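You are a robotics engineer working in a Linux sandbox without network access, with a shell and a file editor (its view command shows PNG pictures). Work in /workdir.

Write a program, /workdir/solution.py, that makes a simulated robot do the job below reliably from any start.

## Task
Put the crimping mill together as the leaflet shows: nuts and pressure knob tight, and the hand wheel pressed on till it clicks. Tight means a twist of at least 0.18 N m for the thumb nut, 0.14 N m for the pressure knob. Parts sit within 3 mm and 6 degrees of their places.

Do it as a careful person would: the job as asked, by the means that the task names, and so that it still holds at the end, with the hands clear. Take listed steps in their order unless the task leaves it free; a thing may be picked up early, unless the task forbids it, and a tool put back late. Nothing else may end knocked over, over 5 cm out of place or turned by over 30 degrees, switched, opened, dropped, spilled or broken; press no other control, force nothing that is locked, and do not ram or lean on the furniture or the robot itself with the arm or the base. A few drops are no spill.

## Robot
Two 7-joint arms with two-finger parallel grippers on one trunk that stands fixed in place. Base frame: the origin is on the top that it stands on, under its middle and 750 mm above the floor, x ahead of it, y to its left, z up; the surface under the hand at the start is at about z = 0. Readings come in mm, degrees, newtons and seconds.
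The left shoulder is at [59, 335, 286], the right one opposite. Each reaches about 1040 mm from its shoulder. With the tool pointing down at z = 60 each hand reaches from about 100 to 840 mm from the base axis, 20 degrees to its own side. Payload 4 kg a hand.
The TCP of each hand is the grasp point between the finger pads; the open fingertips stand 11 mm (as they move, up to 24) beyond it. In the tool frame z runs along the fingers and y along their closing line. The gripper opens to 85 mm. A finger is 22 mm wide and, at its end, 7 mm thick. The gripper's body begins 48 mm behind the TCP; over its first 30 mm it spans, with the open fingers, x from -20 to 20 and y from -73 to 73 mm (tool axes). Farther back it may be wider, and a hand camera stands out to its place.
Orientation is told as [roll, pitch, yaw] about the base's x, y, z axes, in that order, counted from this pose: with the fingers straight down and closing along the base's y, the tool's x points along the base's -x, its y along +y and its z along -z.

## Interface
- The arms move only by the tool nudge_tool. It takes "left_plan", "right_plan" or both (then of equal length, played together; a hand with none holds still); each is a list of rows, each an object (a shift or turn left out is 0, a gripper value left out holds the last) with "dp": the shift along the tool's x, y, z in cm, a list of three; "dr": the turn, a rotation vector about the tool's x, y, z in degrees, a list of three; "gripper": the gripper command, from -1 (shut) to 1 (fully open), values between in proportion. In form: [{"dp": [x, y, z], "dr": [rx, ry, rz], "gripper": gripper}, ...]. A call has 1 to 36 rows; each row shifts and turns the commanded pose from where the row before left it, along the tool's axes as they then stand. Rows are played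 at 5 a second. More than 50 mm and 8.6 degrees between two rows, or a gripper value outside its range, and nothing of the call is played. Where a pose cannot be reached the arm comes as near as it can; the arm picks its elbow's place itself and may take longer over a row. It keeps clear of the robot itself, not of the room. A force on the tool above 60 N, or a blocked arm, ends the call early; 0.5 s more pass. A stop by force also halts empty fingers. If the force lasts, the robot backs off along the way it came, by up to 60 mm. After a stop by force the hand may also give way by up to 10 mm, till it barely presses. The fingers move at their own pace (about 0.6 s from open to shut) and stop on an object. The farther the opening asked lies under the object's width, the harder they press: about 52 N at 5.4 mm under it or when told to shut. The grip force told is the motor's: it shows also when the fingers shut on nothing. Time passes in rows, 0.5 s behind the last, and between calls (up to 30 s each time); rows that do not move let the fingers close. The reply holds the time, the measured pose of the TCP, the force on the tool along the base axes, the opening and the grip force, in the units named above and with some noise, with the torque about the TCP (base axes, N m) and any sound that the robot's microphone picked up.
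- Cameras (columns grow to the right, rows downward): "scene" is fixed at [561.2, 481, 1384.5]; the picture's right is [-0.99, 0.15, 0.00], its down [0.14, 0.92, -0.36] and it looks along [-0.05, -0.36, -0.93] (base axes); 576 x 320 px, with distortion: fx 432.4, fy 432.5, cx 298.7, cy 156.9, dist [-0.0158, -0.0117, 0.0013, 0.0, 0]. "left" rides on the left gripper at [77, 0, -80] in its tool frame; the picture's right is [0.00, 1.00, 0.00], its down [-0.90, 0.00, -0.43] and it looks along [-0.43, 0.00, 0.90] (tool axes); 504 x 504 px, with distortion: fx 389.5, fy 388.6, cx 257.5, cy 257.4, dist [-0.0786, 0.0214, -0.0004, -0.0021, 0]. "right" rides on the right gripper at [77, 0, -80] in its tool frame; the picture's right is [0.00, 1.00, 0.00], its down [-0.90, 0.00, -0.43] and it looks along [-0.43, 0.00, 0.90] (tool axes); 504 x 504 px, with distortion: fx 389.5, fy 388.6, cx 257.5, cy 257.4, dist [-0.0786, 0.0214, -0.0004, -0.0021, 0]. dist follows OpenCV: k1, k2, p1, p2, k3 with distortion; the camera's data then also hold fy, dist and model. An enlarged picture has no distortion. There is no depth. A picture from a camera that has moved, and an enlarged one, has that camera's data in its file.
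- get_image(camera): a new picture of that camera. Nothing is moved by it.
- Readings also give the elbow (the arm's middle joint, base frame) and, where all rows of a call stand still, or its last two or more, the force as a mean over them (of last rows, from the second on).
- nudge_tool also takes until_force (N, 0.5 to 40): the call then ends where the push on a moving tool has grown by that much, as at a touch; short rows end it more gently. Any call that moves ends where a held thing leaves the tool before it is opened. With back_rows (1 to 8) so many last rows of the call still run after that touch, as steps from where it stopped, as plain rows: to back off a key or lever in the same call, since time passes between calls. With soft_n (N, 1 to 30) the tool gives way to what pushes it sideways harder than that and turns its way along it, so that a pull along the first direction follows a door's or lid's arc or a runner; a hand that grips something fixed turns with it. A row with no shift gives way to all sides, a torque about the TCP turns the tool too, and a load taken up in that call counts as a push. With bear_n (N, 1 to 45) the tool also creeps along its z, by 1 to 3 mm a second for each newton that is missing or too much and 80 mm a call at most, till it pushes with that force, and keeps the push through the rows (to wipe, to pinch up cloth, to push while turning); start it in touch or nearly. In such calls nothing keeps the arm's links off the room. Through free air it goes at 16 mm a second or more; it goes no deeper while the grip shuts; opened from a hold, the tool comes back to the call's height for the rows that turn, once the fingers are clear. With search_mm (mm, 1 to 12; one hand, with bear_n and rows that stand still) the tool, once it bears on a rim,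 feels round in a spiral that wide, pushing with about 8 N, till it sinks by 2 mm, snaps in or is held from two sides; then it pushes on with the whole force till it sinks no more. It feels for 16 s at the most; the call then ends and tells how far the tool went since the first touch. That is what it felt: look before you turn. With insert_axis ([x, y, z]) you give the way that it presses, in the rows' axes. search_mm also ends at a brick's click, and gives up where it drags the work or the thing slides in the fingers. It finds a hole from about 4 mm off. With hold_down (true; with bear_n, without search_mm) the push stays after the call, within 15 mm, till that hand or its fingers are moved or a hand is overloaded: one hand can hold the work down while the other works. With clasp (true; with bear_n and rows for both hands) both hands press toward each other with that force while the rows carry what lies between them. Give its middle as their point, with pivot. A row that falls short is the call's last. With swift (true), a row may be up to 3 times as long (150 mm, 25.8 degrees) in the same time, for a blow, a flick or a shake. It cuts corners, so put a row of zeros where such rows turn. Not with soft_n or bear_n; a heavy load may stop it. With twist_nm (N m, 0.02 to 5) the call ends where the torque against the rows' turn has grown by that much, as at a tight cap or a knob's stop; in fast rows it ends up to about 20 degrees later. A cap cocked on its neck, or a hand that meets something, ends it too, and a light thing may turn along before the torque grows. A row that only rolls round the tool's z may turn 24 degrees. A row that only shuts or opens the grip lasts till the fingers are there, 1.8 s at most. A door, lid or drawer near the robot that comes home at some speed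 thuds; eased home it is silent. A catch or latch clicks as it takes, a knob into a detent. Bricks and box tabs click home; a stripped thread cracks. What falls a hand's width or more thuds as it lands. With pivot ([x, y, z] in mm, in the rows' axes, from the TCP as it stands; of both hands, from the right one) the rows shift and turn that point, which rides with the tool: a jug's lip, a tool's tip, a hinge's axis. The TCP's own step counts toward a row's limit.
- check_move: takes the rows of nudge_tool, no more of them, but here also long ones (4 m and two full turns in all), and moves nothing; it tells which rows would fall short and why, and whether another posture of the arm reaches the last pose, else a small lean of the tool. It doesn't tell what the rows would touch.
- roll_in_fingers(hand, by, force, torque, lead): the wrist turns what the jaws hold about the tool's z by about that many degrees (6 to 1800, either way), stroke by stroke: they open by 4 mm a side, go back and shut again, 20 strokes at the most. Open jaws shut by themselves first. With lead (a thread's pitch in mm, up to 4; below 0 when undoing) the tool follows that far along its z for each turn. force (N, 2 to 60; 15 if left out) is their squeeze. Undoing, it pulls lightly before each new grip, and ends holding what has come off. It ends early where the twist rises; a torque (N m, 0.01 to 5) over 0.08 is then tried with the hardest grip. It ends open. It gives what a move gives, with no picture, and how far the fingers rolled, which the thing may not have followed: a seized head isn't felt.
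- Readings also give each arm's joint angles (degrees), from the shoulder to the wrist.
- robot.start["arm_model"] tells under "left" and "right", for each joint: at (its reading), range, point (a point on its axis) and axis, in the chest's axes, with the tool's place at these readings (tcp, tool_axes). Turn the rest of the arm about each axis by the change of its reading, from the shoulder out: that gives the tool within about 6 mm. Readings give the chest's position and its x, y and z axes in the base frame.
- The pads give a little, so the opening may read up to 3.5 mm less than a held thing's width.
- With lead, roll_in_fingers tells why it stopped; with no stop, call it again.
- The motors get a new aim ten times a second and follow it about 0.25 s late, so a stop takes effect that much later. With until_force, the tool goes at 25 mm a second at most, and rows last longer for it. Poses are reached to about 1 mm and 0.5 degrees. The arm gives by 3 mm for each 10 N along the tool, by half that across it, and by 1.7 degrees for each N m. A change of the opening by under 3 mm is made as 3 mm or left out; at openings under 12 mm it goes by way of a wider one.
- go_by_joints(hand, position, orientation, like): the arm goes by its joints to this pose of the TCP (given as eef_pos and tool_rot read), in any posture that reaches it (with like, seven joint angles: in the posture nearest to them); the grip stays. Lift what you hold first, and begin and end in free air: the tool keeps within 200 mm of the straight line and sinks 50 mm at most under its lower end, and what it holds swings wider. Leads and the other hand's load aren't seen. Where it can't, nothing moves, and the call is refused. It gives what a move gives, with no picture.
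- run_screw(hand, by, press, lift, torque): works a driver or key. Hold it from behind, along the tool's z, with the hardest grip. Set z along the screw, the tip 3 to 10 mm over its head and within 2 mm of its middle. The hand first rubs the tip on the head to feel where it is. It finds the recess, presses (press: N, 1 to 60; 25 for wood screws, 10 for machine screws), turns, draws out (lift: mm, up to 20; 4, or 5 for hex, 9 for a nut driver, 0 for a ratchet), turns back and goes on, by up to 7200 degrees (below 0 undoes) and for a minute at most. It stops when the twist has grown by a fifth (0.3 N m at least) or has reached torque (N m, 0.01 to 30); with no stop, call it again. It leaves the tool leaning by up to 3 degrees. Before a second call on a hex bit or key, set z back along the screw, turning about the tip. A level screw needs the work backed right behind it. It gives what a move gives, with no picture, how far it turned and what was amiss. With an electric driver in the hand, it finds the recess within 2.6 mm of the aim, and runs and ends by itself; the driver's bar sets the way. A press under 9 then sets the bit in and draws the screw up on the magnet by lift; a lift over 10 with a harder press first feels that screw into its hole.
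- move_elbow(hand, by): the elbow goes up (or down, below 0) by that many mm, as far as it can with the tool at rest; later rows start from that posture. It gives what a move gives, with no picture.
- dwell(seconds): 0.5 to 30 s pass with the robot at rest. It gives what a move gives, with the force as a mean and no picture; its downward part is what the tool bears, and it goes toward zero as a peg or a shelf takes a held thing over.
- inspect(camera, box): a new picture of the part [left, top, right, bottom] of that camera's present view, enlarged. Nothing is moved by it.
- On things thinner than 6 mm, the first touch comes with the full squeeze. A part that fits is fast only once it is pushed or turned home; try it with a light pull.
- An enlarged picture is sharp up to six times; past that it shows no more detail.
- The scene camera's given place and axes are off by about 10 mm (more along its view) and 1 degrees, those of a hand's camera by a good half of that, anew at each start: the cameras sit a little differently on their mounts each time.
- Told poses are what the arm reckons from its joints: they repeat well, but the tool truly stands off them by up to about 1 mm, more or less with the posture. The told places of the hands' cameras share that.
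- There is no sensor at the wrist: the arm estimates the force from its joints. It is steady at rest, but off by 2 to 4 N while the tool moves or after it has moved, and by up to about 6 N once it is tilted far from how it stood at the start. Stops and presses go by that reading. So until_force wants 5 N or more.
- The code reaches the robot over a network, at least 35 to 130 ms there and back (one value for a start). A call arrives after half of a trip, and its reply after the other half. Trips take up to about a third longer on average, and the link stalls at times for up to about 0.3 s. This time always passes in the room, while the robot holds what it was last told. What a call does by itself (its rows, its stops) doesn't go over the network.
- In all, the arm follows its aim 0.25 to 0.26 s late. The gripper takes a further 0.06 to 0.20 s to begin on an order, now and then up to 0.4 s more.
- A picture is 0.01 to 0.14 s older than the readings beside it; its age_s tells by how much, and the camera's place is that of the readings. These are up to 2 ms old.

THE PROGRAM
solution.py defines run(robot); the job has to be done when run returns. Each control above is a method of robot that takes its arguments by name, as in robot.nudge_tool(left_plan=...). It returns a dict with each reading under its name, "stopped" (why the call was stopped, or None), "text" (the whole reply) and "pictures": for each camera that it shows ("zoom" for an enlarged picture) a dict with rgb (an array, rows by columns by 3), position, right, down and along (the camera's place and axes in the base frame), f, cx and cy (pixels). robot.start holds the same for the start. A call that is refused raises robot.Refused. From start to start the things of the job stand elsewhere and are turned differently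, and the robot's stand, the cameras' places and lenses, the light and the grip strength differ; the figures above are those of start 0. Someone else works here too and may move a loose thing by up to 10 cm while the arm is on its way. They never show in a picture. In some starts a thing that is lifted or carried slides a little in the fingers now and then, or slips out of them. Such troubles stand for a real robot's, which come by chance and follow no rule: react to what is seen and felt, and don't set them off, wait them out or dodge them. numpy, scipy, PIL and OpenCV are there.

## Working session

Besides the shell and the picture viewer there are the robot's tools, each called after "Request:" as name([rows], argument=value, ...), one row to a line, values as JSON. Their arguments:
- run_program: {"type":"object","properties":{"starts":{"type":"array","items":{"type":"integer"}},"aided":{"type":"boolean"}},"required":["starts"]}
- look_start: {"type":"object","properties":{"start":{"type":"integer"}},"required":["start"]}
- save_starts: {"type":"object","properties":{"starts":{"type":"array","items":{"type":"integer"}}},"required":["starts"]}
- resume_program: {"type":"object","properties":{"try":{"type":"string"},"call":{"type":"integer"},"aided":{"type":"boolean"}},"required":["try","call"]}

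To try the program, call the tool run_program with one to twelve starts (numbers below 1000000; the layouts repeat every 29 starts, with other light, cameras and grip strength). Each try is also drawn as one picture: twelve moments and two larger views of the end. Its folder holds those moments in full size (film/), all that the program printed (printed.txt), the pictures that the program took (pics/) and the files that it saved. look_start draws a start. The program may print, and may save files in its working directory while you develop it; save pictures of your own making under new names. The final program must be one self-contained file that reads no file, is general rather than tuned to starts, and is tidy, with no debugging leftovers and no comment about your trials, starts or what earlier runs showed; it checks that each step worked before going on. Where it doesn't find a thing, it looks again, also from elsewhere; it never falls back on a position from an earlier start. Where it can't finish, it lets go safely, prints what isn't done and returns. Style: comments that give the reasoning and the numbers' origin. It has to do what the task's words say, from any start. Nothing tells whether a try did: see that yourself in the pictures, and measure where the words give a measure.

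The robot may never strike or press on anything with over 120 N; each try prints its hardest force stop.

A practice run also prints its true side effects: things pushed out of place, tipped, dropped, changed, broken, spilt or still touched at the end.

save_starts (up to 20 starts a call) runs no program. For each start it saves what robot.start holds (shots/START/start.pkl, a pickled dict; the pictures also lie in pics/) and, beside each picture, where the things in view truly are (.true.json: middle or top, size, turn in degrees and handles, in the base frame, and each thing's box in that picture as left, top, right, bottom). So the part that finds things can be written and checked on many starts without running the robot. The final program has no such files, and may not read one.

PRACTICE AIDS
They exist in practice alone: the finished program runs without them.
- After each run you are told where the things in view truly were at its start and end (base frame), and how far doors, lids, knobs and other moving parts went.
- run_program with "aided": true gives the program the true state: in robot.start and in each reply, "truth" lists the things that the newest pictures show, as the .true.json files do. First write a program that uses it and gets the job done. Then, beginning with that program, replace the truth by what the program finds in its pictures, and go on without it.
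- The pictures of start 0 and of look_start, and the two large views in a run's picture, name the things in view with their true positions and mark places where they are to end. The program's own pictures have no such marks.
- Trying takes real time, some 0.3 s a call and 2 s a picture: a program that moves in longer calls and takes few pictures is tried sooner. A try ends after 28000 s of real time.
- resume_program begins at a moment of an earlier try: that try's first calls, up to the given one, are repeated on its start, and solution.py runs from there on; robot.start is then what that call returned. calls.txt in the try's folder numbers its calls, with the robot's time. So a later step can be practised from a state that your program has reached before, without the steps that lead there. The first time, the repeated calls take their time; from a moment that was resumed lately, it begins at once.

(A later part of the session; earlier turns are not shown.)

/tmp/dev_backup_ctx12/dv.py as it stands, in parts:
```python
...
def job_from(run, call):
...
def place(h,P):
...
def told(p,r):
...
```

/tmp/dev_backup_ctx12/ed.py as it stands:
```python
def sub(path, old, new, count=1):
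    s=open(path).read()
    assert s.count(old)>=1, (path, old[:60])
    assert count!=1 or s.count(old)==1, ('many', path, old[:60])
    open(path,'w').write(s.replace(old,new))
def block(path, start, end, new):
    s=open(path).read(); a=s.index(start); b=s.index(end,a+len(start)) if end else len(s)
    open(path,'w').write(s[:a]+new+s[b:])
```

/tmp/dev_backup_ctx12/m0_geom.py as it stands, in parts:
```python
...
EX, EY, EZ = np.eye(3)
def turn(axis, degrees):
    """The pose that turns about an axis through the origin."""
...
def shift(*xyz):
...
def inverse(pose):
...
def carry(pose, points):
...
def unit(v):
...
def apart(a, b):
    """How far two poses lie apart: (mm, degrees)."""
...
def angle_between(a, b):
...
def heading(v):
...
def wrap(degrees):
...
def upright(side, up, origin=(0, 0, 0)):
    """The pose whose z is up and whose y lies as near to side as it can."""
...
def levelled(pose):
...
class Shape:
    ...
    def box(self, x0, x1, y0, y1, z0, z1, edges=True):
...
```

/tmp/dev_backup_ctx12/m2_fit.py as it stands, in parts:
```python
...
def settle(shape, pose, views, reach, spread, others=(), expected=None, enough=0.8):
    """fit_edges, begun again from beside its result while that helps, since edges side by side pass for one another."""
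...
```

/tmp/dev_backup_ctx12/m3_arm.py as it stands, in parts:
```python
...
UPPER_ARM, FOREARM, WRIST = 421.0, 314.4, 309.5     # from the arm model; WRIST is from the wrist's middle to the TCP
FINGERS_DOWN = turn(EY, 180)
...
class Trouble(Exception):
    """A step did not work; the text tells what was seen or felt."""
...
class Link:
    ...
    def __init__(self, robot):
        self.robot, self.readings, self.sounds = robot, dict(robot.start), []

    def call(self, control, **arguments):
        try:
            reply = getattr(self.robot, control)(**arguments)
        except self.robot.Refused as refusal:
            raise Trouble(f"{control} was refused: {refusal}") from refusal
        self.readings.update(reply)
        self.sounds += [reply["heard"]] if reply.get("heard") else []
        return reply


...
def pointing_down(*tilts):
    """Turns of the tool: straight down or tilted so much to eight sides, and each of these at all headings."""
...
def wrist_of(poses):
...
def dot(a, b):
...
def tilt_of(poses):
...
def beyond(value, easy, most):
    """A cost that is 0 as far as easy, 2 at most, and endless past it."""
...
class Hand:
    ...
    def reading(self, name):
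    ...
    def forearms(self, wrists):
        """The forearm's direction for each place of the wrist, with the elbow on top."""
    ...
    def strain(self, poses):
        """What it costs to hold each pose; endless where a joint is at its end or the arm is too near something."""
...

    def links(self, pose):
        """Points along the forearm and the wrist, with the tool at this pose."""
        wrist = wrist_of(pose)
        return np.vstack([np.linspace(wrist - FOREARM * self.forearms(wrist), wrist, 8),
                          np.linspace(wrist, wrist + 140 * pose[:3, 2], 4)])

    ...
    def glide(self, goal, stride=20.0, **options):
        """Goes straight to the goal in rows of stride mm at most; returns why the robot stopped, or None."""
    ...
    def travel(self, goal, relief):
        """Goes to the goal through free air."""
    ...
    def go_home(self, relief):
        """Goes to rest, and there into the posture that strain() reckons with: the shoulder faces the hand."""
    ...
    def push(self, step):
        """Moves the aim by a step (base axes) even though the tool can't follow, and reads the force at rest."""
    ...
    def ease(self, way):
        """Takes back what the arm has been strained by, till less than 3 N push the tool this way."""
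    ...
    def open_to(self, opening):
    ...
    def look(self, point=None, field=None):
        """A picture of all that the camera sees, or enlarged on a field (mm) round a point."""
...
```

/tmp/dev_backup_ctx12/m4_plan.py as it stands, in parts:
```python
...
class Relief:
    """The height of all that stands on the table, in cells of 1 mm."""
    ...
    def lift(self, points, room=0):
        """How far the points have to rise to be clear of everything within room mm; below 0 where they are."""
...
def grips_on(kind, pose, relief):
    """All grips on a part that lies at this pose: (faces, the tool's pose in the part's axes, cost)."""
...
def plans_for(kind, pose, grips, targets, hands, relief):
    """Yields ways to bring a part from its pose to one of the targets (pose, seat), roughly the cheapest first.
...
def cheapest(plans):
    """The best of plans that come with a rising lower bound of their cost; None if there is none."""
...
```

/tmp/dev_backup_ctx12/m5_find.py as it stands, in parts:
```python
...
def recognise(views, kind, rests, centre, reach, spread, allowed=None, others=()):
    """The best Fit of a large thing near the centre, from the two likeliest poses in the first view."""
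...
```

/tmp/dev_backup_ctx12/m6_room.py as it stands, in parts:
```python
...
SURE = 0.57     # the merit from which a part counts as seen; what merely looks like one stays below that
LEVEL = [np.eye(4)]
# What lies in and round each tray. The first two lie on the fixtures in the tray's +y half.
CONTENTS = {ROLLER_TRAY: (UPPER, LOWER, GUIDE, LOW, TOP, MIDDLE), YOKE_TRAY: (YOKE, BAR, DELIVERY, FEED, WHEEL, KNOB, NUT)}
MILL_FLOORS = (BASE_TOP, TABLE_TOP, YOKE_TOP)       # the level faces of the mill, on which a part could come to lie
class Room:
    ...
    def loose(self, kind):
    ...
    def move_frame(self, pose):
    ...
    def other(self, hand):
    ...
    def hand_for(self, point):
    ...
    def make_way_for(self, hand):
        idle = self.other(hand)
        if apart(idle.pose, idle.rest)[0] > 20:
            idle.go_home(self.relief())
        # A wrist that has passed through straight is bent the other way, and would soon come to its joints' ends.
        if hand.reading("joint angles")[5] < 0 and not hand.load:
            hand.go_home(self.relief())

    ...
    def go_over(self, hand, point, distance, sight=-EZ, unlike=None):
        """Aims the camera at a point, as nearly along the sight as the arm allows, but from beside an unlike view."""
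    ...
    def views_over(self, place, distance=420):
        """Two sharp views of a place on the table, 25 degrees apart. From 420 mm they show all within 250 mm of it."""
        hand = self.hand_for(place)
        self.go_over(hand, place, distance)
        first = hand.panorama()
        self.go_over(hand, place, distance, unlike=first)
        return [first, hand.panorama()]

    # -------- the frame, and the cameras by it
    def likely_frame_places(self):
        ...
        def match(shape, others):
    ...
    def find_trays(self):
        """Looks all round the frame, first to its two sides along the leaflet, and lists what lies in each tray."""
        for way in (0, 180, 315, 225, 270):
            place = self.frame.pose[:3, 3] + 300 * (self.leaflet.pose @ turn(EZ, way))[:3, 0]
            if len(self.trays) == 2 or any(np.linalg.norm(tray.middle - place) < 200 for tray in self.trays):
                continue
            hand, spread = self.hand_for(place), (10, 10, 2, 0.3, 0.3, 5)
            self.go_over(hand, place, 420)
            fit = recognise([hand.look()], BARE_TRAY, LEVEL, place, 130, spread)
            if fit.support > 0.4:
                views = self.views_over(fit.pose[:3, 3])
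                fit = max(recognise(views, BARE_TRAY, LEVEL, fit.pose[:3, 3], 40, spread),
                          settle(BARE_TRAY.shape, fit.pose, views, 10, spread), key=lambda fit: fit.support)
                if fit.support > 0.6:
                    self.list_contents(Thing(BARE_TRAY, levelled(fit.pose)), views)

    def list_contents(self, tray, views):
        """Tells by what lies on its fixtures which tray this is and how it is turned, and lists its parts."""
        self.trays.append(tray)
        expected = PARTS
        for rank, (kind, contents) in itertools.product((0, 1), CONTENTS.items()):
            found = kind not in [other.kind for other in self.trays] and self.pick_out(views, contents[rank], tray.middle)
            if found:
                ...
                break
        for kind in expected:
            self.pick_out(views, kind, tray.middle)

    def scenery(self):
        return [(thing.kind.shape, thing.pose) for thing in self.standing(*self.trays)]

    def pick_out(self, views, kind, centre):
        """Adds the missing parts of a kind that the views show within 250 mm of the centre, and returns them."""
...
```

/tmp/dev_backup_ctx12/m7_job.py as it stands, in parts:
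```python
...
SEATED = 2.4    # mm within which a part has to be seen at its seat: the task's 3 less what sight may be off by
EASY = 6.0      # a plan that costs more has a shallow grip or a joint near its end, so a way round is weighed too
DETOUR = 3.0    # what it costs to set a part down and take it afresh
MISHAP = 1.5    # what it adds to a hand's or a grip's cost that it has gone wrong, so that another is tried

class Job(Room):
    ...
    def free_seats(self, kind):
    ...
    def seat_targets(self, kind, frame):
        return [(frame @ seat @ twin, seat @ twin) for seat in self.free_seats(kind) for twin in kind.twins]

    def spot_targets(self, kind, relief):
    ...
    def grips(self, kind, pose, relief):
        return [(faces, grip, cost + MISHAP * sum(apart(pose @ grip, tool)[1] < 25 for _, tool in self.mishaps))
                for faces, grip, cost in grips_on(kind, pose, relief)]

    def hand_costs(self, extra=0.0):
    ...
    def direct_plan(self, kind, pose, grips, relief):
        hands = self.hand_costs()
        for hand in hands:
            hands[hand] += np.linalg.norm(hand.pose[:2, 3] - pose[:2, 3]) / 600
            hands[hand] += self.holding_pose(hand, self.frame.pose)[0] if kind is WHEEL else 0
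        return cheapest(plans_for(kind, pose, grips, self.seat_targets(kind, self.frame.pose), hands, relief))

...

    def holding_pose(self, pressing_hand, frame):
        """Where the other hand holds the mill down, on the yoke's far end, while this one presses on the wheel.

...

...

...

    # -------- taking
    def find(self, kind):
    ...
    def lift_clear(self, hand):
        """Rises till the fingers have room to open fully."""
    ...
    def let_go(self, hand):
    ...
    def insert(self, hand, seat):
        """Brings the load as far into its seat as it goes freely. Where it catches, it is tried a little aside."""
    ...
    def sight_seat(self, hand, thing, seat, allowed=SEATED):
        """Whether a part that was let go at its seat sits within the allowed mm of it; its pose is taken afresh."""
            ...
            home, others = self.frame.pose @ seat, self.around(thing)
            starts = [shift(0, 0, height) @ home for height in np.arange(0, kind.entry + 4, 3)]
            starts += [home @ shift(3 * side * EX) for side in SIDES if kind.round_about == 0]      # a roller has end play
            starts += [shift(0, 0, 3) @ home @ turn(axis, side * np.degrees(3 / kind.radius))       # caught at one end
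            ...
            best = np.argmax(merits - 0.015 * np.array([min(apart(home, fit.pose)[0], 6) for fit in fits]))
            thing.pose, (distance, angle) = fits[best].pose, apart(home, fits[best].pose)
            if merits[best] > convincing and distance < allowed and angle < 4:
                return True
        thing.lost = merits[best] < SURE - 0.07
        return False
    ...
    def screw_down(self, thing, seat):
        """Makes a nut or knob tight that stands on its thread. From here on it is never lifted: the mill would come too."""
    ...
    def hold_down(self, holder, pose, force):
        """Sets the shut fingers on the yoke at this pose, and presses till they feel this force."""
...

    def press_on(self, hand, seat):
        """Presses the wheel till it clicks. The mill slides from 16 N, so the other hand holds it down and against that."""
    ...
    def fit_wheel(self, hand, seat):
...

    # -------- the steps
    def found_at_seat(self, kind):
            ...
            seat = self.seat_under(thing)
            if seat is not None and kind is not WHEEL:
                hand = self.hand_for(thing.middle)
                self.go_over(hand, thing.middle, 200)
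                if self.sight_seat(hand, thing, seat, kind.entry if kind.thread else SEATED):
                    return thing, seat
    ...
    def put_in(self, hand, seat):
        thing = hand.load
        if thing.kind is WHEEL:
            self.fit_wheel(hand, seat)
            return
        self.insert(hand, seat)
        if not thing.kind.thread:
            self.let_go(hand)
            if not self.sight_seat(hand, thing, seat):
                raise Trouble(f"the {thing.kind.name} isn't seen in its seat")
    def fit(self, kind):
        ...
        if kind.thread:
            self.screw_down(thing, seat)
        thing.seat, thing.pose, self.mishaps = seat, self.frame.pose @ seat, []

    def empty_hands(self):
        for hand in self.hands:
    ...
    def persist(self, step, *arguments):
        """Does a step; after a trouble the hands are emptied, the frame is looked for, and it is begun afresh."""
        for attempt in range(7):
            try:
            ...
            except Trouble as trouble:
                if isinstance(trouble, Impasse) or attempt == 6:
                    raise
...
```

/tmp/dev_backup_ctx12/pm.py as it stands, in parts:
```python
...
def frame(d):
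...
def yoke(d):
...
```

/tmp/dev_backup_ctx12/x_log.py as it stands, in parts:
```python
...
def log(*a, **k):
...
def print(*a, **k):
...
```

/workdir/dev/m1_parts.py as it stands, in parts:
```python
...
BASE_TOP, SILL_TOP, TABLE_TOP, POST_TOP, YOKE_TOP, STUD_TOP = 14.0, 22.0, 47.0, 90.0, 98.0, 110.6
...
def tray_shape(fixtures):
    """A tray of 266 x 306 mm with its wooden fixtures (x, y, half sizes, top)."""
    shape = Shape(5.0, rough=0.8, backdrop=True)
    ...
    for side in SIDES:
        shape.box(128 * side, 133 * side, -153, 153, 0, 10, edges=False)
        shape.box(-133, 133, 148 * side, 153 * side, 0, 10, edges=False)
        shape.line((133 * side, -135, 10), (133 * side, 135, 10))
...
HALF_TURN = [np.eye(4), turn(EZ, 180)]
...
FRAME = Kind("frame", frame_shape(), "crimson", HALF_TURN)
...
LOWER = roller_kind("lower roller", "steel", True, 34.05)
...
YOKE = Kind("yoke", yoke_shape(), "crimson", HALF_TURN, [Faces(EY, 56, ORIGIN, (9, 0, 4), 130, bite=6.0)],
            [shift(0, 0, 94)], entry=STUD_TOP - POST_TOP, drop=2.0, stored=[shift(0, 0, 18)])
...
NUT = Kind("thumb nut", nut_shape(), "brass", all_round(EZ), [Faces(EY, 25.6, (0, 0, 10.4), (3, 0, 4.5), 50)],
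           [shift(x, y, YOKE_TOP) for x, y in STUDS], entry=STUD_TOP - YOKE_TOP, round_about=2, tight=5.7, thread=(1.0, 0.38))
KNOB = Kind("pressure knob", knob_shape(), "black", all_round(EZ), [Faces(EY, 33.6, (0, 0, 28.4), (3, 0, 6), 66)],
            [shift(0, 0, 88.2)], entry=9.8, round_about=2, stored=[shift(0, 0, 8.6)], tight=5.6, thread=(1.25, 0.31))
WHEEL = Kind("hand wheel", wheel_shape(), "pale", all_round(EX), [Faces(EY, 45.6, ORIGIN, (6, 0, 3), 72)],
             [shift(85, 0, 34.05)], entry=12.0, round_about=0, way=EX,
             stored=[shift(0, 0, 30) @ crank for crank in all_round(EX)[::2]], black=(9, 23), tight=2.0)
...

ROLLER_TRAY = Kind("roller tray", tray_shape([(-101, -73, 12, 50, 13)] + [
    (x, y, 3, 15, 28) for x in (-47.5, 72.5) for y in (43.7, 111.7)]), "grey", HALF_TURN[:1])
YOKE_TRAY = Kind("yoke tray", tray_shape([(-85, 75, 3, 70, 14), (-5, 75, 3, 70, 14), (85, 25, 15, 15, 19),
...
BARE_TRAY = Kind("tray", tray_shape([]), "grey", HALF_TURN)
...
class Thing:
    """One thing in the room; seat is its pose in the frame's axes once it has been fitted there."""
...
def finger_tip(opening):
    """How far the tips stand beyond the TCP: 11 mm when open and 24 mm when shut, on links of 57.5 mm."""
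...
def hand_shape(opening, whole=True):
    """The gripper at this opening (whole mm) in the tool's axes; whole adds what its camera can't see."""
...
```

View /tmp/v.png

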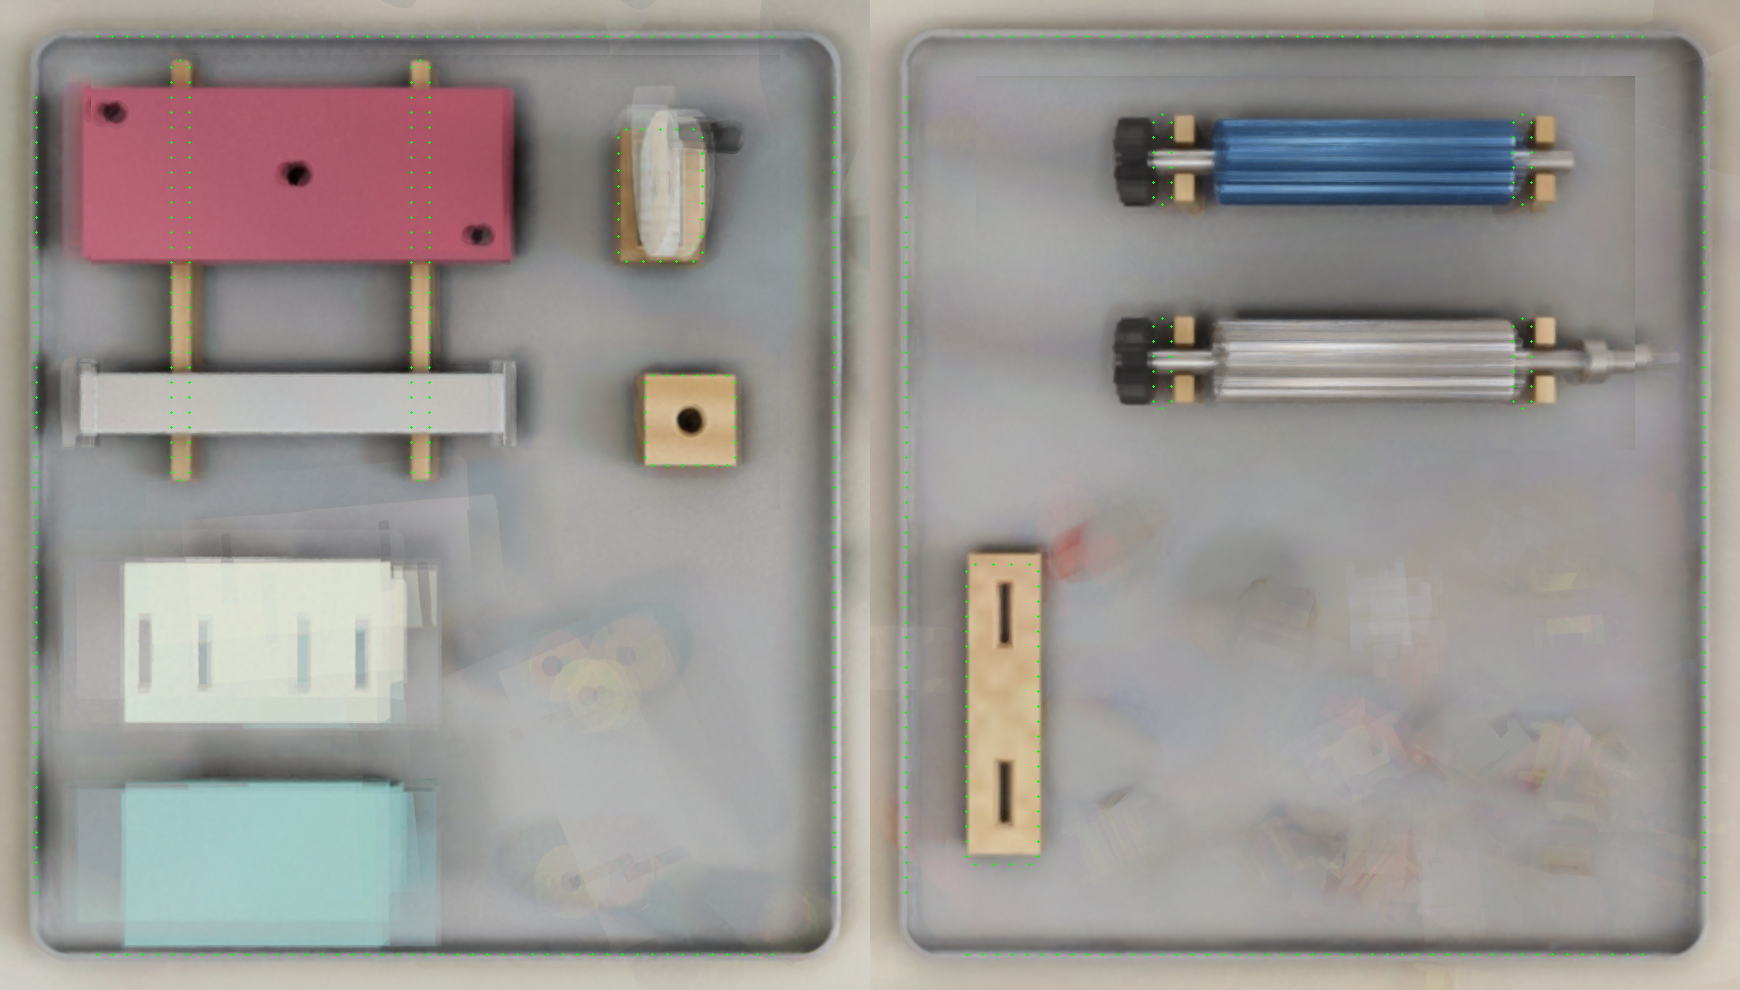

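```bash
cd /workdir/dev; export OMP_NUM_THREADS=1; cat > _e.py <<'E'
from ed import *
sub('m1_parts.py','''tray_shape([(-101, -73, 12, 50, 13)] + [
    (x, y, 3, 15, 28) for x in (-47.5, 72.5) for y in (43.7, 111.7)])''','''tray_shape([(-100, -70, 12, 50, 13)] + [
    (x, y, 3, 14, 28) for x in (-40, 80) for y in (45, 112)])''')
sub('m1_parts.py','''    """A tray of 266 x 306 mm with its wooden fixtures (x, y, half sizes, top)."""''','''    """A tray of 269 x 309 mm with its wooden fixtures (x, y, half sizes, top)."""''')
sub('m1_parts.py','''        shape.box(128 * side, 133 * side, -153, 153, 0, 10, edges=False)
        shape.box(-133, 133, 148 * side, 153 * side, 0, 10, edges=False)''','''        shape.box(128 * side, 134.5 * side, -153, 153, 0, 10, edges=False)
        shape.box(-133, 133, 148 * side, 154.5 * side, 0, 10, edges=False)''')
sub('m6_room.py','''            hand, spread = self.hand_for(place), (10, 10, 2, 0.3, 0.3, 5)
            self.go_over(hand, place, 420)
            fit = recognise([hand.look()], BARE_TRAY, LEVEL, place, 130, spread)
            if fit.support > 0.4:
                views = self.views_over(fit.pose[:3, 3])
                fit = max(recognise(views, BARE_TRAY, LEVEL, fit.pose[:3, 3], 40, spread),
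                          settle(BARE_TRAY.shape, fit.pose, views, 10, spread), key=lambda fit: fit.support)''','''            hand = self.hand_for(place)
            self.go_over(hand, place, 420)
            fit = recognise([hand.look()], BARE_TRAY, LEVEL, place, 130, ON_TABLE)
            if fit.support > 0.4:
                views = self.views_over(fit.pose[:3, 3])
                fit = max(recognise(views, BARE_TRAY, LEVEL, fit.pose[:3, 3], 40, ON_TABLE),
                          settle(BARE_TRAY.shape, fit.pose, views, 10, ON_TABLE), key=lambda fit: fit.support)''')
sub('m6_room.py','''        for kind in expected:
            self.pick_out(views, kind, tray.middle)
''','''        for kind in expected:
            self.pick_out(views, kind, tray.middle)
        # The rim has several edges side by side, 5 mm apart; the fixtures tell which is which.
        pose = settle(tray.kind.shape, tray.pose, views, 8, ON_TABLE, self.scenery(), enough=1).pose
        tray.pose = shift(0, 0, -pose[2, 3]) @ levelled(pose)
''')
sub('m6_room.py','''LEVEL = [np.eye(4)]
''','''LEVEL = [np.eye(4)]
ON_TABLE = (10, 10, 0.3, 0.1, 0.1, 5)       # the spread of a tray's pose: it is free only to slide and turn
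''')
E
python3 _e.py; python3 t5.py
```

```text
120 yoke tray -0.7 ['0.85 [-0.01 -0.3  -0.26 -0.04]', '0.82 [-0.04 -0.19 -0.33 -0.02]'] [('yoke', array([-45.4, 105.3])), ('hand ', array([ 83.6, 100.8]))] 0.3
120 roller tray 0.9 ['0.85 [ 0.02 -2.58  0.6   0.08]', '0.87 [ 0.08 -1.57 -0.18  0.3 ]'] [('upper', array([ 12.8, 111.6]))] 0.3
121 yoke tray 0.0 ['0.99 [-0.   -0.16  0.01  0.01]', '0.96 [ 0.   -0.06 -0.06  0.02]'] [('yoke', array([-45.2, 105.3])), ('hand ', array([ 82.7, 100.5]))] 0.3
121 roller tray 1.0 ['0.85 [ 0.09 -0.05  0.41  0.03]', '0.81 [ 0.83 -1.6  -0.35  0.04]'] [('upper', array([ 13. , 111.9]))] 0.3
122 yoke tray -0.8 ['1.00 [-0.03 -0.27 -0.37  0.03]', '0.97 [ 0.02  0.03 -0.54  0.  ]'] [('yoke', array([-45., 105.])), ('hand ', array([ 83. , 100.3]))] 0.3
122 roller tray -1.4 ['0.97 [-0.11 -0.16 -0.47 -0.02]', '0.96 [-0.01 -0.14 -0.67 -0.02]'] [('upper', array([ 13. , 111.7]))] 0.3
124 yoke tray 0.6 ['0.86 [-1.6  -1.16 -0.37 -0.02]', '0.84 [-1.54 -1.1  -0.39 -0.02]'] [('yoke', array([-44.7, 104.9])), ('hand ', array([ 83.2, 100.1]))] 0.3
124 roller tray -0.3 ['1.00 [-0.05 -5.02 -0.18  0.01]', '0.98 [-0.04 -4.99 -0.27 -0.02]'] [('upper', array([ 12.9, 111.5]))] 0.5
125 yoke tray -0.1 ['1.00 [-0.   -0.02 -0.09  0.03]', '0.98 [-0.06  0.03 -0.19  0.06]'] [('yoke', array([-45.3, 105.1])), ('hand ', array([ 82.6, 100.1]))] 0.3
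125 roller tray -5.3 ['0.84 [ 4.4   1.7  -0.1   0.03]', '0.84 [ 4.15  1.68 -0.14 -0.02]'] [('upper', array([ 12.9, 111.3]))] 0.5
130 yoke tray 0.4 ['0.99 [0.08 0.05 0.11 0.01]', '0.97 [ 0.11  0.1  -0.03  0.02]'] [('yoke', array([-45.2, 105.1])), ('hand ', array([ 82.7, 100.2]))] 0.3
130 roller tray -0.4 ['0.96 [-0.07 -5.28 -0.22  0.01]', '0.92 [-0.26 -5.24 -0.11 -0.03]'] [('upper', array([ 12.7, 111.9]))] 0.5
133 yoke tray -0.4 ['0.98 [-0.06  0.   -0.26 -0.01]', '0.96 [-0.06  0.01 -0.29 -0.02]'] [('yoke', array([-45.1, 105. ])), ('hand ', array([ 82.8, 100.1]))] 0.3
133 roller tray -0.5 ['0.97 [-1.21 -3.67  0.45  0.07]', '0.97 [-0.29 -5.09 -0.25 -0.02]'] [('upper', array([ 12.6, 111.5]))] 0.5
```

```bash
cd /workdir/dev; export OMP_NUM_THREADS=1; cat > t7.py <<'E'
from dv import *
import re
job=job_from('032_start125',None)
for f in sorted(glob.glob('/workdir/runs/02[2-4]*/log.txt')+glob.glob('/workdir/runs/02[89]*/log.txt')+glob.glob('/workdir/runs/03*/log.txt')):
    best={}
    for l in open(f):
        m=re.match(r'\s+#(\d+) .* nudge_ (.) .*p=(\[.*?\]) r=(\[.*?\]) F=(\[.*?\]) M=(\[.*?\]) w=([\d.]+)',l)
        if not m or not 40<float(m[7])<47: continue
        p,r,F,M=[np.array(eval(m[i])) for i in (3,4,5,6)]
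        if np.linalg.norm(F[:2])<24: continue
        h=job.hands[m[2]=='r']; P=told(p,r); w=wrist_of(P); fa=h.forearms(w); hinge=unit(np.cross(fa,P[:3,2]))
        tq=np.cross(p-w,F)/1000+M
        best[m[1]]=(round(float(np.linalg.norm(F[:2])),1),round(float(F[2])),round(float(abs(tq@fa)),1),round(float(abs(tq@hinge)),1),round(float(np.linalg.norm(tq)),1))
    if best: print(f.split('/')[-2],sorted(best.values(),key=lambda v:-v[0])[:3])
E
python3 t7.py
```

```text
024_start3 [(31.0, 8, 8.2, 6.1, 10.4), (30.5, 6, 8.2, 5.5, 10.1), (28.9, 4, 8.1, 4.4, 9.4)]
029_start58 [(28.9, -4, 1.5, 9.3, 9.5), (27.5, -4, 1.4, 9.1, 9.3), (26.1, -5, 1.1, 8.9, 9.0)]
029_start60 [(25.8, 3, 5.7, 4.4, 8.0)]
029_start73 [(24.6, -6, 5.1, 6.0, 8.3)]
029_start74 [(27.3, 6, 3.6, 2.2, 8.3), (24.4, 5, 3.1, 1.6, 7.3)]
030_start113 [(35.6, 8, 4.4, 3.8, 10.7), (31.2, 8, 3.6, 3.3, 9.2), (26.3, 6, 3.0, 2.8, 7.6)]
030_start88 [(26.1, 4, 0.9, 3.6, 3.8)]
030_start94 [(26.8, 8, 3.5, 1.7, 7.6)]
032_start120 [(32.2, -3, 6.0, 6.8, 10.6), (27.9, -2, 5.2, 6.1, 9.3)]
032_start121 [(31.2, -5, 4.3, 8.3, 10.3), (28.9, -3, 4.0, 7.7, 9.5), (24.7, -4, 3.3, 6.6, 8.1)]
032_start122 [(32.5, 1, 8.0, 1.6, 10.3), (31.5, 0, 8.2, 0.6, 10.3), (31.2, 0, 7.9, 0.7, 10.0)]
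032_start124 [(28.4, -3, 5.5, 6.4, 8.8), (25.2, -2, 4.9, 5.9, 7.9)]
032_start125 [(51.7, 26, 5.4, 3.5, 10.9), (49.8, 23, 5.4, 2.8, 10.6), (47.7, 20, 5.4, 2.6, 10.4)]
032_start133 [(27.6, 0, 5.5, 5.2, 9.1), (24.2, -1, 4.8, 4.8, 8.0)]
```

```bash
cd /workdir/dev; export OMP_NUM_THREADS=1; cat ../runs/03*/log.txt | grep -oE "heard: [a-z ]+" | sort | uniq -c; cat > _e.py <<'E'
from ed import *
import re
sub('m3_arm.py','''    def links(self, pose):''','''    def torque(self, poses, force):
        """What a force on the finger tips asks of the wrist's joints at most, in N m; they give 9."""
        forearms, z = self.forearms(wrist_of(poses)), poses[..., :3, 2]
        moment = np.cross(z, force - 7 * EZ) * (WRIST + finger_tip(0)) / 1000       # the hand's weight acts like 7 N there
        return np.maximum(np.abs(dot(moment, forearms)), np.abs(dot(moment, unit(np.cross(forearms, z)))))

    def links(self, pose):''')
f='m7_job.py'
sub(f,'''MISHAP = 1.5 ''','''ASTRIDE = 36    # mm between the fingers as they press on the wheel's face, which leaves each 4.8 mm of it
MISHAP = 1.5 ''')
sub(f,'''        return [(frame @ seat @ twin, seat @ twin) for seat in self.free_seats(kind) for twin in kind.twins]
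''','''        # The wheel's crank has to point up or down, within 45 degrees, to pass between the fingers that press it on.
        return [(frame @ seat @ twin, seat @ twin) for seat in self.free_seats(kind) for twin in kind.twins
                if kind is not WHEEL or abs(twin[2, 2]) > 0.7]
''')
sub(f,'''        return [(faces, grip, cost + MISHAP * sum(apart(pose @ grip, tool)[1] < 25 for _, tool in self.mishaps))
                for faces, grip, cost in grips_on(kind, pose, relief)]
''','''        return [(faces, grip, cost + self.distrust(pose @ grip)) for faces, grip, cost in grips_on(kind, pose, relief)]

    def distrust(self, tool):
        return MISHAP * sum(apart(tool, other)[1] < 25 for _, other in self.mishaps)
''')
sub(f,'''        hands = self.hand_costs()
        for hand in hands:
            hands[hand] += np.linalg.norm(hand.pose[:2, 3] - pose[:2, 3]) / 600
            hands[hand] += self.holding_pose(hand, self.frame.pose)[0] if kind is WHEEL else 0
        return''','''        hands = {hand: cost + np.linalg.norm(hand.pose[:2, 3] - pose[:2, 3]) / 600 for hand, cost in self.hand_costs().items()}
        return''')
s=open(f).read()
a=s.index('    def holding_pose('); b=s.index('    # -------- taking')
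s=s[:a]+'''    def holding_pose(self, holder, frame, other_arm):
        """Where a hand holds the mill down, on the yoke's far end, clear of the other arm's points: (cost, pose)."""
        poses = frame @ shift(-55, -15, YOKE_TOP + 3) @ pointing_down(12, 24) @ shift(0, 0, -finger_tip(0))
        along = poses[:, :3, :3].transpose(0, 2, 1) @ frame[:3, 0]
        gaps = np.array([np.linalg.norm(holder.links(pose)[:, None] - other_arm, axis=2).min() for pose in poses])
        # Best with the camera and the lean away from the other hand, and the fingers' wide side along the yoke.
        costs = (holder.strain(poses) + beyond(-gaps, -240, -135) + 0.04 * tilt_of(poses) - 3 * along[:, 2]
                 + 0.5 * (1 + along[:, 0]) + beyond(np.abs(along[:, 1]), 0.2, 0.7))
        return costs.min(), poses[costs.argmin()]

    def pressing_plan(self, frame, wheel, relief):
        """How to press on the wheel at this pose: (cost, the hand that presses, its pose, the other hand's pose).

        Held by its rim, the wheel slides in the pads from about 30 N, and the click may take more. So the edges of
        both finger tips bear on its face, astride of the crank, and the hand leans out till its wrist can give 40 N.
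        """
        face, way = upright(frame[:3, 1], EZ, carry(wheel, 6 * EX)), frame[:3, 0]
        tip = shift(11, 0, finger_tip(ASTRIDE)) @ FINGERS_DOWN
        poses = np.array([face @ turn(EX, aside) @ turn(EY, lean) @ tip @ half
                          for aside in range(-40, 41, 10) for lean in range(20, 61, 8) for half in HALF_TURN])
        lifts = np.array([relief.lift(carry(pose, hand_shape(ASTRIDE).skin), 2) for pose in poses])
        crank = 15 * np.abs(poses[:, :3, 1] @ wheel[:3, 2]) + 4.6       # how far it reaches toward a finger
        common = beyond(lifts, -12, -4) + beyond(crank, 12, ASTRIDE / 2 - 1) + [self.distrust(pose) for pose in poses]
        options = []
        for hand, extra in self.hand_costs().items():
            costs = (common + extra + np.maximum(hand.strain(poses), hand.strain(shift(25 * way) @ poses))
                     + 4 * beyond(hand.torque(poses, 40 * way), 6, 15))
            for n in np.argsort(costs)[:6]:
                cost, holding = self.holding_pose(self.other(hand), frame, hand.links(poses[n]))
                options.append((costs[n] + cost, hand, poses[n], holding))
        return min(options, key=lambda option: option[0])

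    def choose_front(self):
        """The frame is the same from both ends, so the wheel is given the end where it is easier to fit."""
        wheel = self.find(WHEEL)[0]

        def cost(frame):
            mill = [Thing(kind, frame @ seat) for kind in (YOKE, NUT, KNOB) for seat in kind.seats]
            relief = Relief([self.stand, self.leaflet, self.frame, *self.trays, *mill])
            plan = cheapest(plans_for(WHEEL, wheel.pose, grips_on(WHEEL, wheel.pose, relief),
                                      self.seat_targets(WHEEL, frame), self.hand_costs(), relief))
            return (plan.cost if plan else 2 * EASY + DETOUR) + self.pressing_plan(frame, frame @ WHEEL.seats[0], relief)[0]

        self.move_frame(min((self.frame.pose @ twin for twin in FRAME.twins), key=cost))

'''+s[b:]
a=s.index('    def press_on('); b=s.index('    # -------- the steps')
s=s[:a]+'''    def press_on(self, thing):
        """Presses the wheel till it clicks. The mill slides from 16 N, so the other hand holds it down and against that."""
        cost, hand, pose, holding = self.pressing_plan(self.frame.pose, thing.pose, self.relief(thing))
        if not np.isfinite(cost):
            raise Trouble("no way is found to press on the hand wheel")
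        holder, way = self.other(hand), self.frame.pose[:3, 0]
        self.mishaps.append((hand, pose))       # if it comes to another round, this pose has gone wrong
        self.make_way_for(hand)
        hand.open_to(ASTRIDE)
        hand.travel(shift(25 * way) @ pose, self.relief())      # from here the fingers are clear of the crank's 16 mm
        try:
            self.hold_down(holder, holding, 27 * EZ - 7 * way)
            hand.glide(self.frame.pose @ shift(-4, 0, 0) @ inverse(self.frame.pose) @ pose, 3, until_force=8)
            for _ in range(14):     # each push adds 3 to 6 N; a push fit takes 45 at most
                astray = apart(hand.pose, pose)[0] > 9
                if self.link.clicked or astray or hand.reading("wrist_force") @ way > 47 or hand.push(-4 * way)["stopped"]:
                    break
        finally:
            hand.ease(way)
            hand.glide(shift(25 * way) @ pose, 8)
            holder.ease(unit(27 * EZ - 7 * way))
            holder.glide(shift(0, 0, 50) @ holder.aim, 15)
            holder.go_home(self.relief())
            self.lift_clear(hand)
        if not self.link.clicked:
            raise Trouble("the hand wheel doesn't click")

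'''+s[b:]
s=s.replace("hand.glide(self.frame.pose @ shift(-4, 0, 0) @ inverse(self.frame.pose) @ pose, 3, until_force=8)","hand.glide(shift(-4 * way) @ pose, 3, until_force=8)")
open(f,'w').write(s)
sub('m3_arm.py','self.robot, self.readings, self.sounds = robot, dict(robot.start), []','self.robot, self.readings, self.clicked = robot, dict(robot.start), False')
sub('m3_arm.py','''self.sounds += [reply["heard"]] if reply.get("heard") else []''','''self.clicked |= "snap" in (reply.get("heard") or "")''')
sub(f,'''            if seat is not None and kind is not WHEEL:
                hand = self.hand_for(thing.middle)
                self.go_over(hand, thing.middle, 200)
                if self.sight_seat(hand, thing, seat, kind.entry if kind.thread else SEATED):''','''            if seat is not None:
                hand = self.hand_for(thing.middle)
                self.go_over(hand, thing.middle, 200)
                if self.sight_seat(hand, thing, seat, SEATED + kind.tight * 1.8):''')
sub(f,'''        if thing.kind is WHEEL:
            self.fit_wheel(hand, seat)
            return
        self.insert(hand, seat)
        if not thing.kind.thread:
            self.let_go(hand)
            if not self.sight_seat(hand, thing, seat):''','''        self.link.clicked = False
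        self.insert(hand, seat)
        if not thing.kind.thread:
            self.let_go(hand)
            if not self.sight_seat(hand, thing, seat, SEATED + thing.kind.tight):''')
sub(f,'''            self.screw_down(thing, seat)
''','''            self.screw_down(thing, seat)
        if kind is WHEEL and not self.link.clicked:
            self.press_on(thing)
''')
sub(f,'''            starts = [shift(0, 0, height) @ home for height in np.arange(0, kind.entry + 4, 3)]
''','''            starts = [self.frame.pose @ shift(kind.way * short) @ seat for short in np.arange(0, kind.entry + 4, 3)]
            starts += [home @ twin for twin in kind.twins[1:] if kind is WHEEL]     # its crank may have swung round
''')
sub(f,'''            thing.pose, (distance, angle) = fits[best].pose, apart(home, fits[best].pose)
''','''            thing.pose, (distance, angle) = fits[best].pose, apart(home, fits[best].pose)
            if kind.round_about is not None:
                angle = angle_between(home[:3, kind.round_about], thing.pose[:3, kind.round_about])
''')
sub(f,'''        for attempt in range(7):''','''        for attempt in range(9):''')
sub(f,'attempt == 6','attempt == 8')
sub('m6_room.py','''        # A wrist that has passed through straight is bent the other way, and would soon come to its joints' ends.
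        if hand.reading("joint angles")[5] < 0 and not hand.load:''','''        # An arm whose wrist has passed through straight, or over the shoulder, would soon come to its joints' ends.
        joints = hand.reading("joint angles")
        if (joints[5] < 0 or abs(joints[0]) > 130) and not hand.load:''')
E
python3 _e.py; cat > t8.py <<'E'
from dv import *
import os
seen=set()
for d in sorted(glob.glob('/workdir/runs/03[02]_*')+glob.glob('/workdir/runs/02[79]_*'),reverse=True):
    run=os.path.basename(d); lay=int(run.split('start')[1])%29
    if lay in seen or not glob.glob(d+'/state_*'): continue
    try: job=job_from(run,None)
    except Exception as e: continue
    if not job.loose(WHEEL): continue
    seen.add(lay); t=time.time(); h0=heading(job.frame.pose[:3,0])
    for h in job.hands: place(h,h.rest)
    job.choose_front(); t1=time.time()-t
    w=job.loose(WHEEL)[0]; job.parts=[w]
    for kind in (LOWER,YOKE,NUT,KNOB):
        for seat in kind.seats:
            th=Thing(kind,job.frame.pose@seat); th.seat=seat; job.parts.append(th)
    p=job.plan(w); way=job.frame.pose[:3,0]
    wp=p.target if p and p.seat is not None else job.frame.pose@WHEEL.seats[0]
    c,hand,pose,hold=job.pressing_plan(job.frame.pose,wp,job.relief(w))
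    loc=inverse(job.frame.pose)@pose
    print(f"{lay:2d} front {heading(way):4.0f}{'*' if abs(wrap(heading(way)-h0))>90 else ' '} crank0 {w.pose[2,2]:.2f}", p and f"{'PARK' if p.seat is None else 'seat'} {p.hand.side[0]} {p.cost:.1f} tilt {tilt_of(w.pose@p.grip):.0f} lean {tilt_of(p.target@p.grip):.0f} crank {wp[2,2]:.2f}",
      f"| press {hand.side[0]} {c:.1f} lean {np.degrees(np.arcsin(-loc[0,2])):.0f} aside {np.degrees(np.arctan2(loc[1,2],-loc[2,2])):.0f} tq {hand.torque(pose,40*way):.1f} strain {hand.strain(pose):.1f} hold strain {job.other(hand).strain(hold):.1f} ({t1:.0f}s)",flush=True)
E
timeout 570 python3 t8.py
```

```text
     24 heard: snap
     22 heard: thud
17 front  131  crank0 -0.00 PARK l 11.0 tilt 29 lean 26 crank 1.00 | press l 0.6 lean 20 aside 30 tq 7.3 strain 0.2 hold strain 0.0 (2s)
14 front  142  crank0 0.00 seat l 3.6 tilt 18 lean 31 crank -0.71 | press l -0.1 lean 20 aside 30 tq 6.0 strain 0.0 hold strain 0.0 (1s)
 9 front  105  crank0 -0.00 seat r 5.3 tilt 18 lean 31 crank 0.71 | press l 1.0 lean 20 aside 0 tq 6.0 strain 0.3 hold strain 0.0 (2s)
 8 front -146* crank0 0.00 seat l 3.3 tilt 21 lean 33 crank -0.71 | press r -0.1 lean 20 aside 20 tq 6.1 strain 0.1 hold strain 0.0 (2s)
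 6 front -128* crank0 0.00 PARK l 6.2 tilt 0 lean 7 crank 1.00 | press r 0.2 lean 28 aside -10 tq 7.1 strain 0.0 hold strain 0.0 (2s)
 5 front   40  crank0 0.00 seat l 2.9 tilt 18 lean 31 crank -0.71 | press l 3.5 lean 20 aside -10 tq 9.7 strain 0.0 hold strain 0.1 (2s)
 4 front  136* crank0 0.00 seat r 4.8 tilt 18 lean 31 crank 0.71 | press l -0.1 lean 20 aside -20 tq 6.1 strain 0.0 hold strain 0.0 (1s)
10 front -138* crank0 -0.00 seat l 3.0 tilt 18 lean 31 crank -0.71 | press r 0.6 lean 20 aside 20 tq 5.2 strain 0.6 hold strain 0.0 (1s)
 7 front -122  crank0 -0.00 PARK l 8.6 tilt 33 lean 7 crank 1.00 | press r -0.1 lean 20 aside -20 tq 7.1 strain 0.0 hold strain 0.0 (1s)
 3 front   67  crank0 0.00 PARK l 6.5 tilt 0 lean 7 crank 1.00 | press l -0.1 lean 60 aside -0 tq 6.3 strain 0.1 hold strain 0.0 (2s)
 1 front  100  crank0 -0.00 PARK l 6.7 tilt 15 lean 7 crank 1.00 | press l -0.2 lean 28 aside 10 tq 6.7 strain 0.0 hold strain 0.0 (2s)
26 front -134  crank0 -0.00 PARK r 6.7 tilt 5 lean 9 crank 1.00 | press r 0.2 lean 20 aside -30 tq 8.0 strain 0.0 hold strain 0.0 (2s)
24 front    5  crank0 -0.00 seat l 4.0 tilt 19 lean 31 crank 0.71 | press l 4.3 lean 20 aside -40 tq 12.6 strain 0.1 hold strain 0.0 (2s)
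22 front   48  crank0 0.00 seat l 3.7 tilt 18 lean 31 crank -0.71 | press l 2.1 lean 44 aside 0 tq 8.9 strain 0.1 hold strain 0.0 (2s)
19 front   93* crank0 -0.50 seat r 5.2 tilt 10 lean 31 crank -0.87 | press l -0.2 lean 20 aside -0 tq 6.2 strain 0.0 hold strain 0.0 (2s)
16 front   -5* crank0 -0.00 seat r 4.9 tilt 18 lean 31 crank 0.71 | press l 4.9 lean 20 aside -40 tq 13.1 strain 0.0 hold strain 0.0 (2s)
15 front -146* crank0 -0.00 seat l 4.0 tilt 21 lean 33 crank -0.71 | press r -0.1 lean 20 aside 20 tq 6.2 strain 0.0 hold strain 0.0 (2s)
 2 front -160  crank0 -0.02 seat r 4.4 tilt 19 lean 31 crank 0.71 | press l 1.1 lean 28 aside 0 tq 7.3 strain 0.0 hold strain 0.0 (2s)
 0 front  158* crank0 0.00 seat r 4.6 tilt 18 lean 31 crank 0.71 | press l -0.1 lean 36 aside -20 tq 6.8 strain 0.0 hold strain 0.0 (2s)
```

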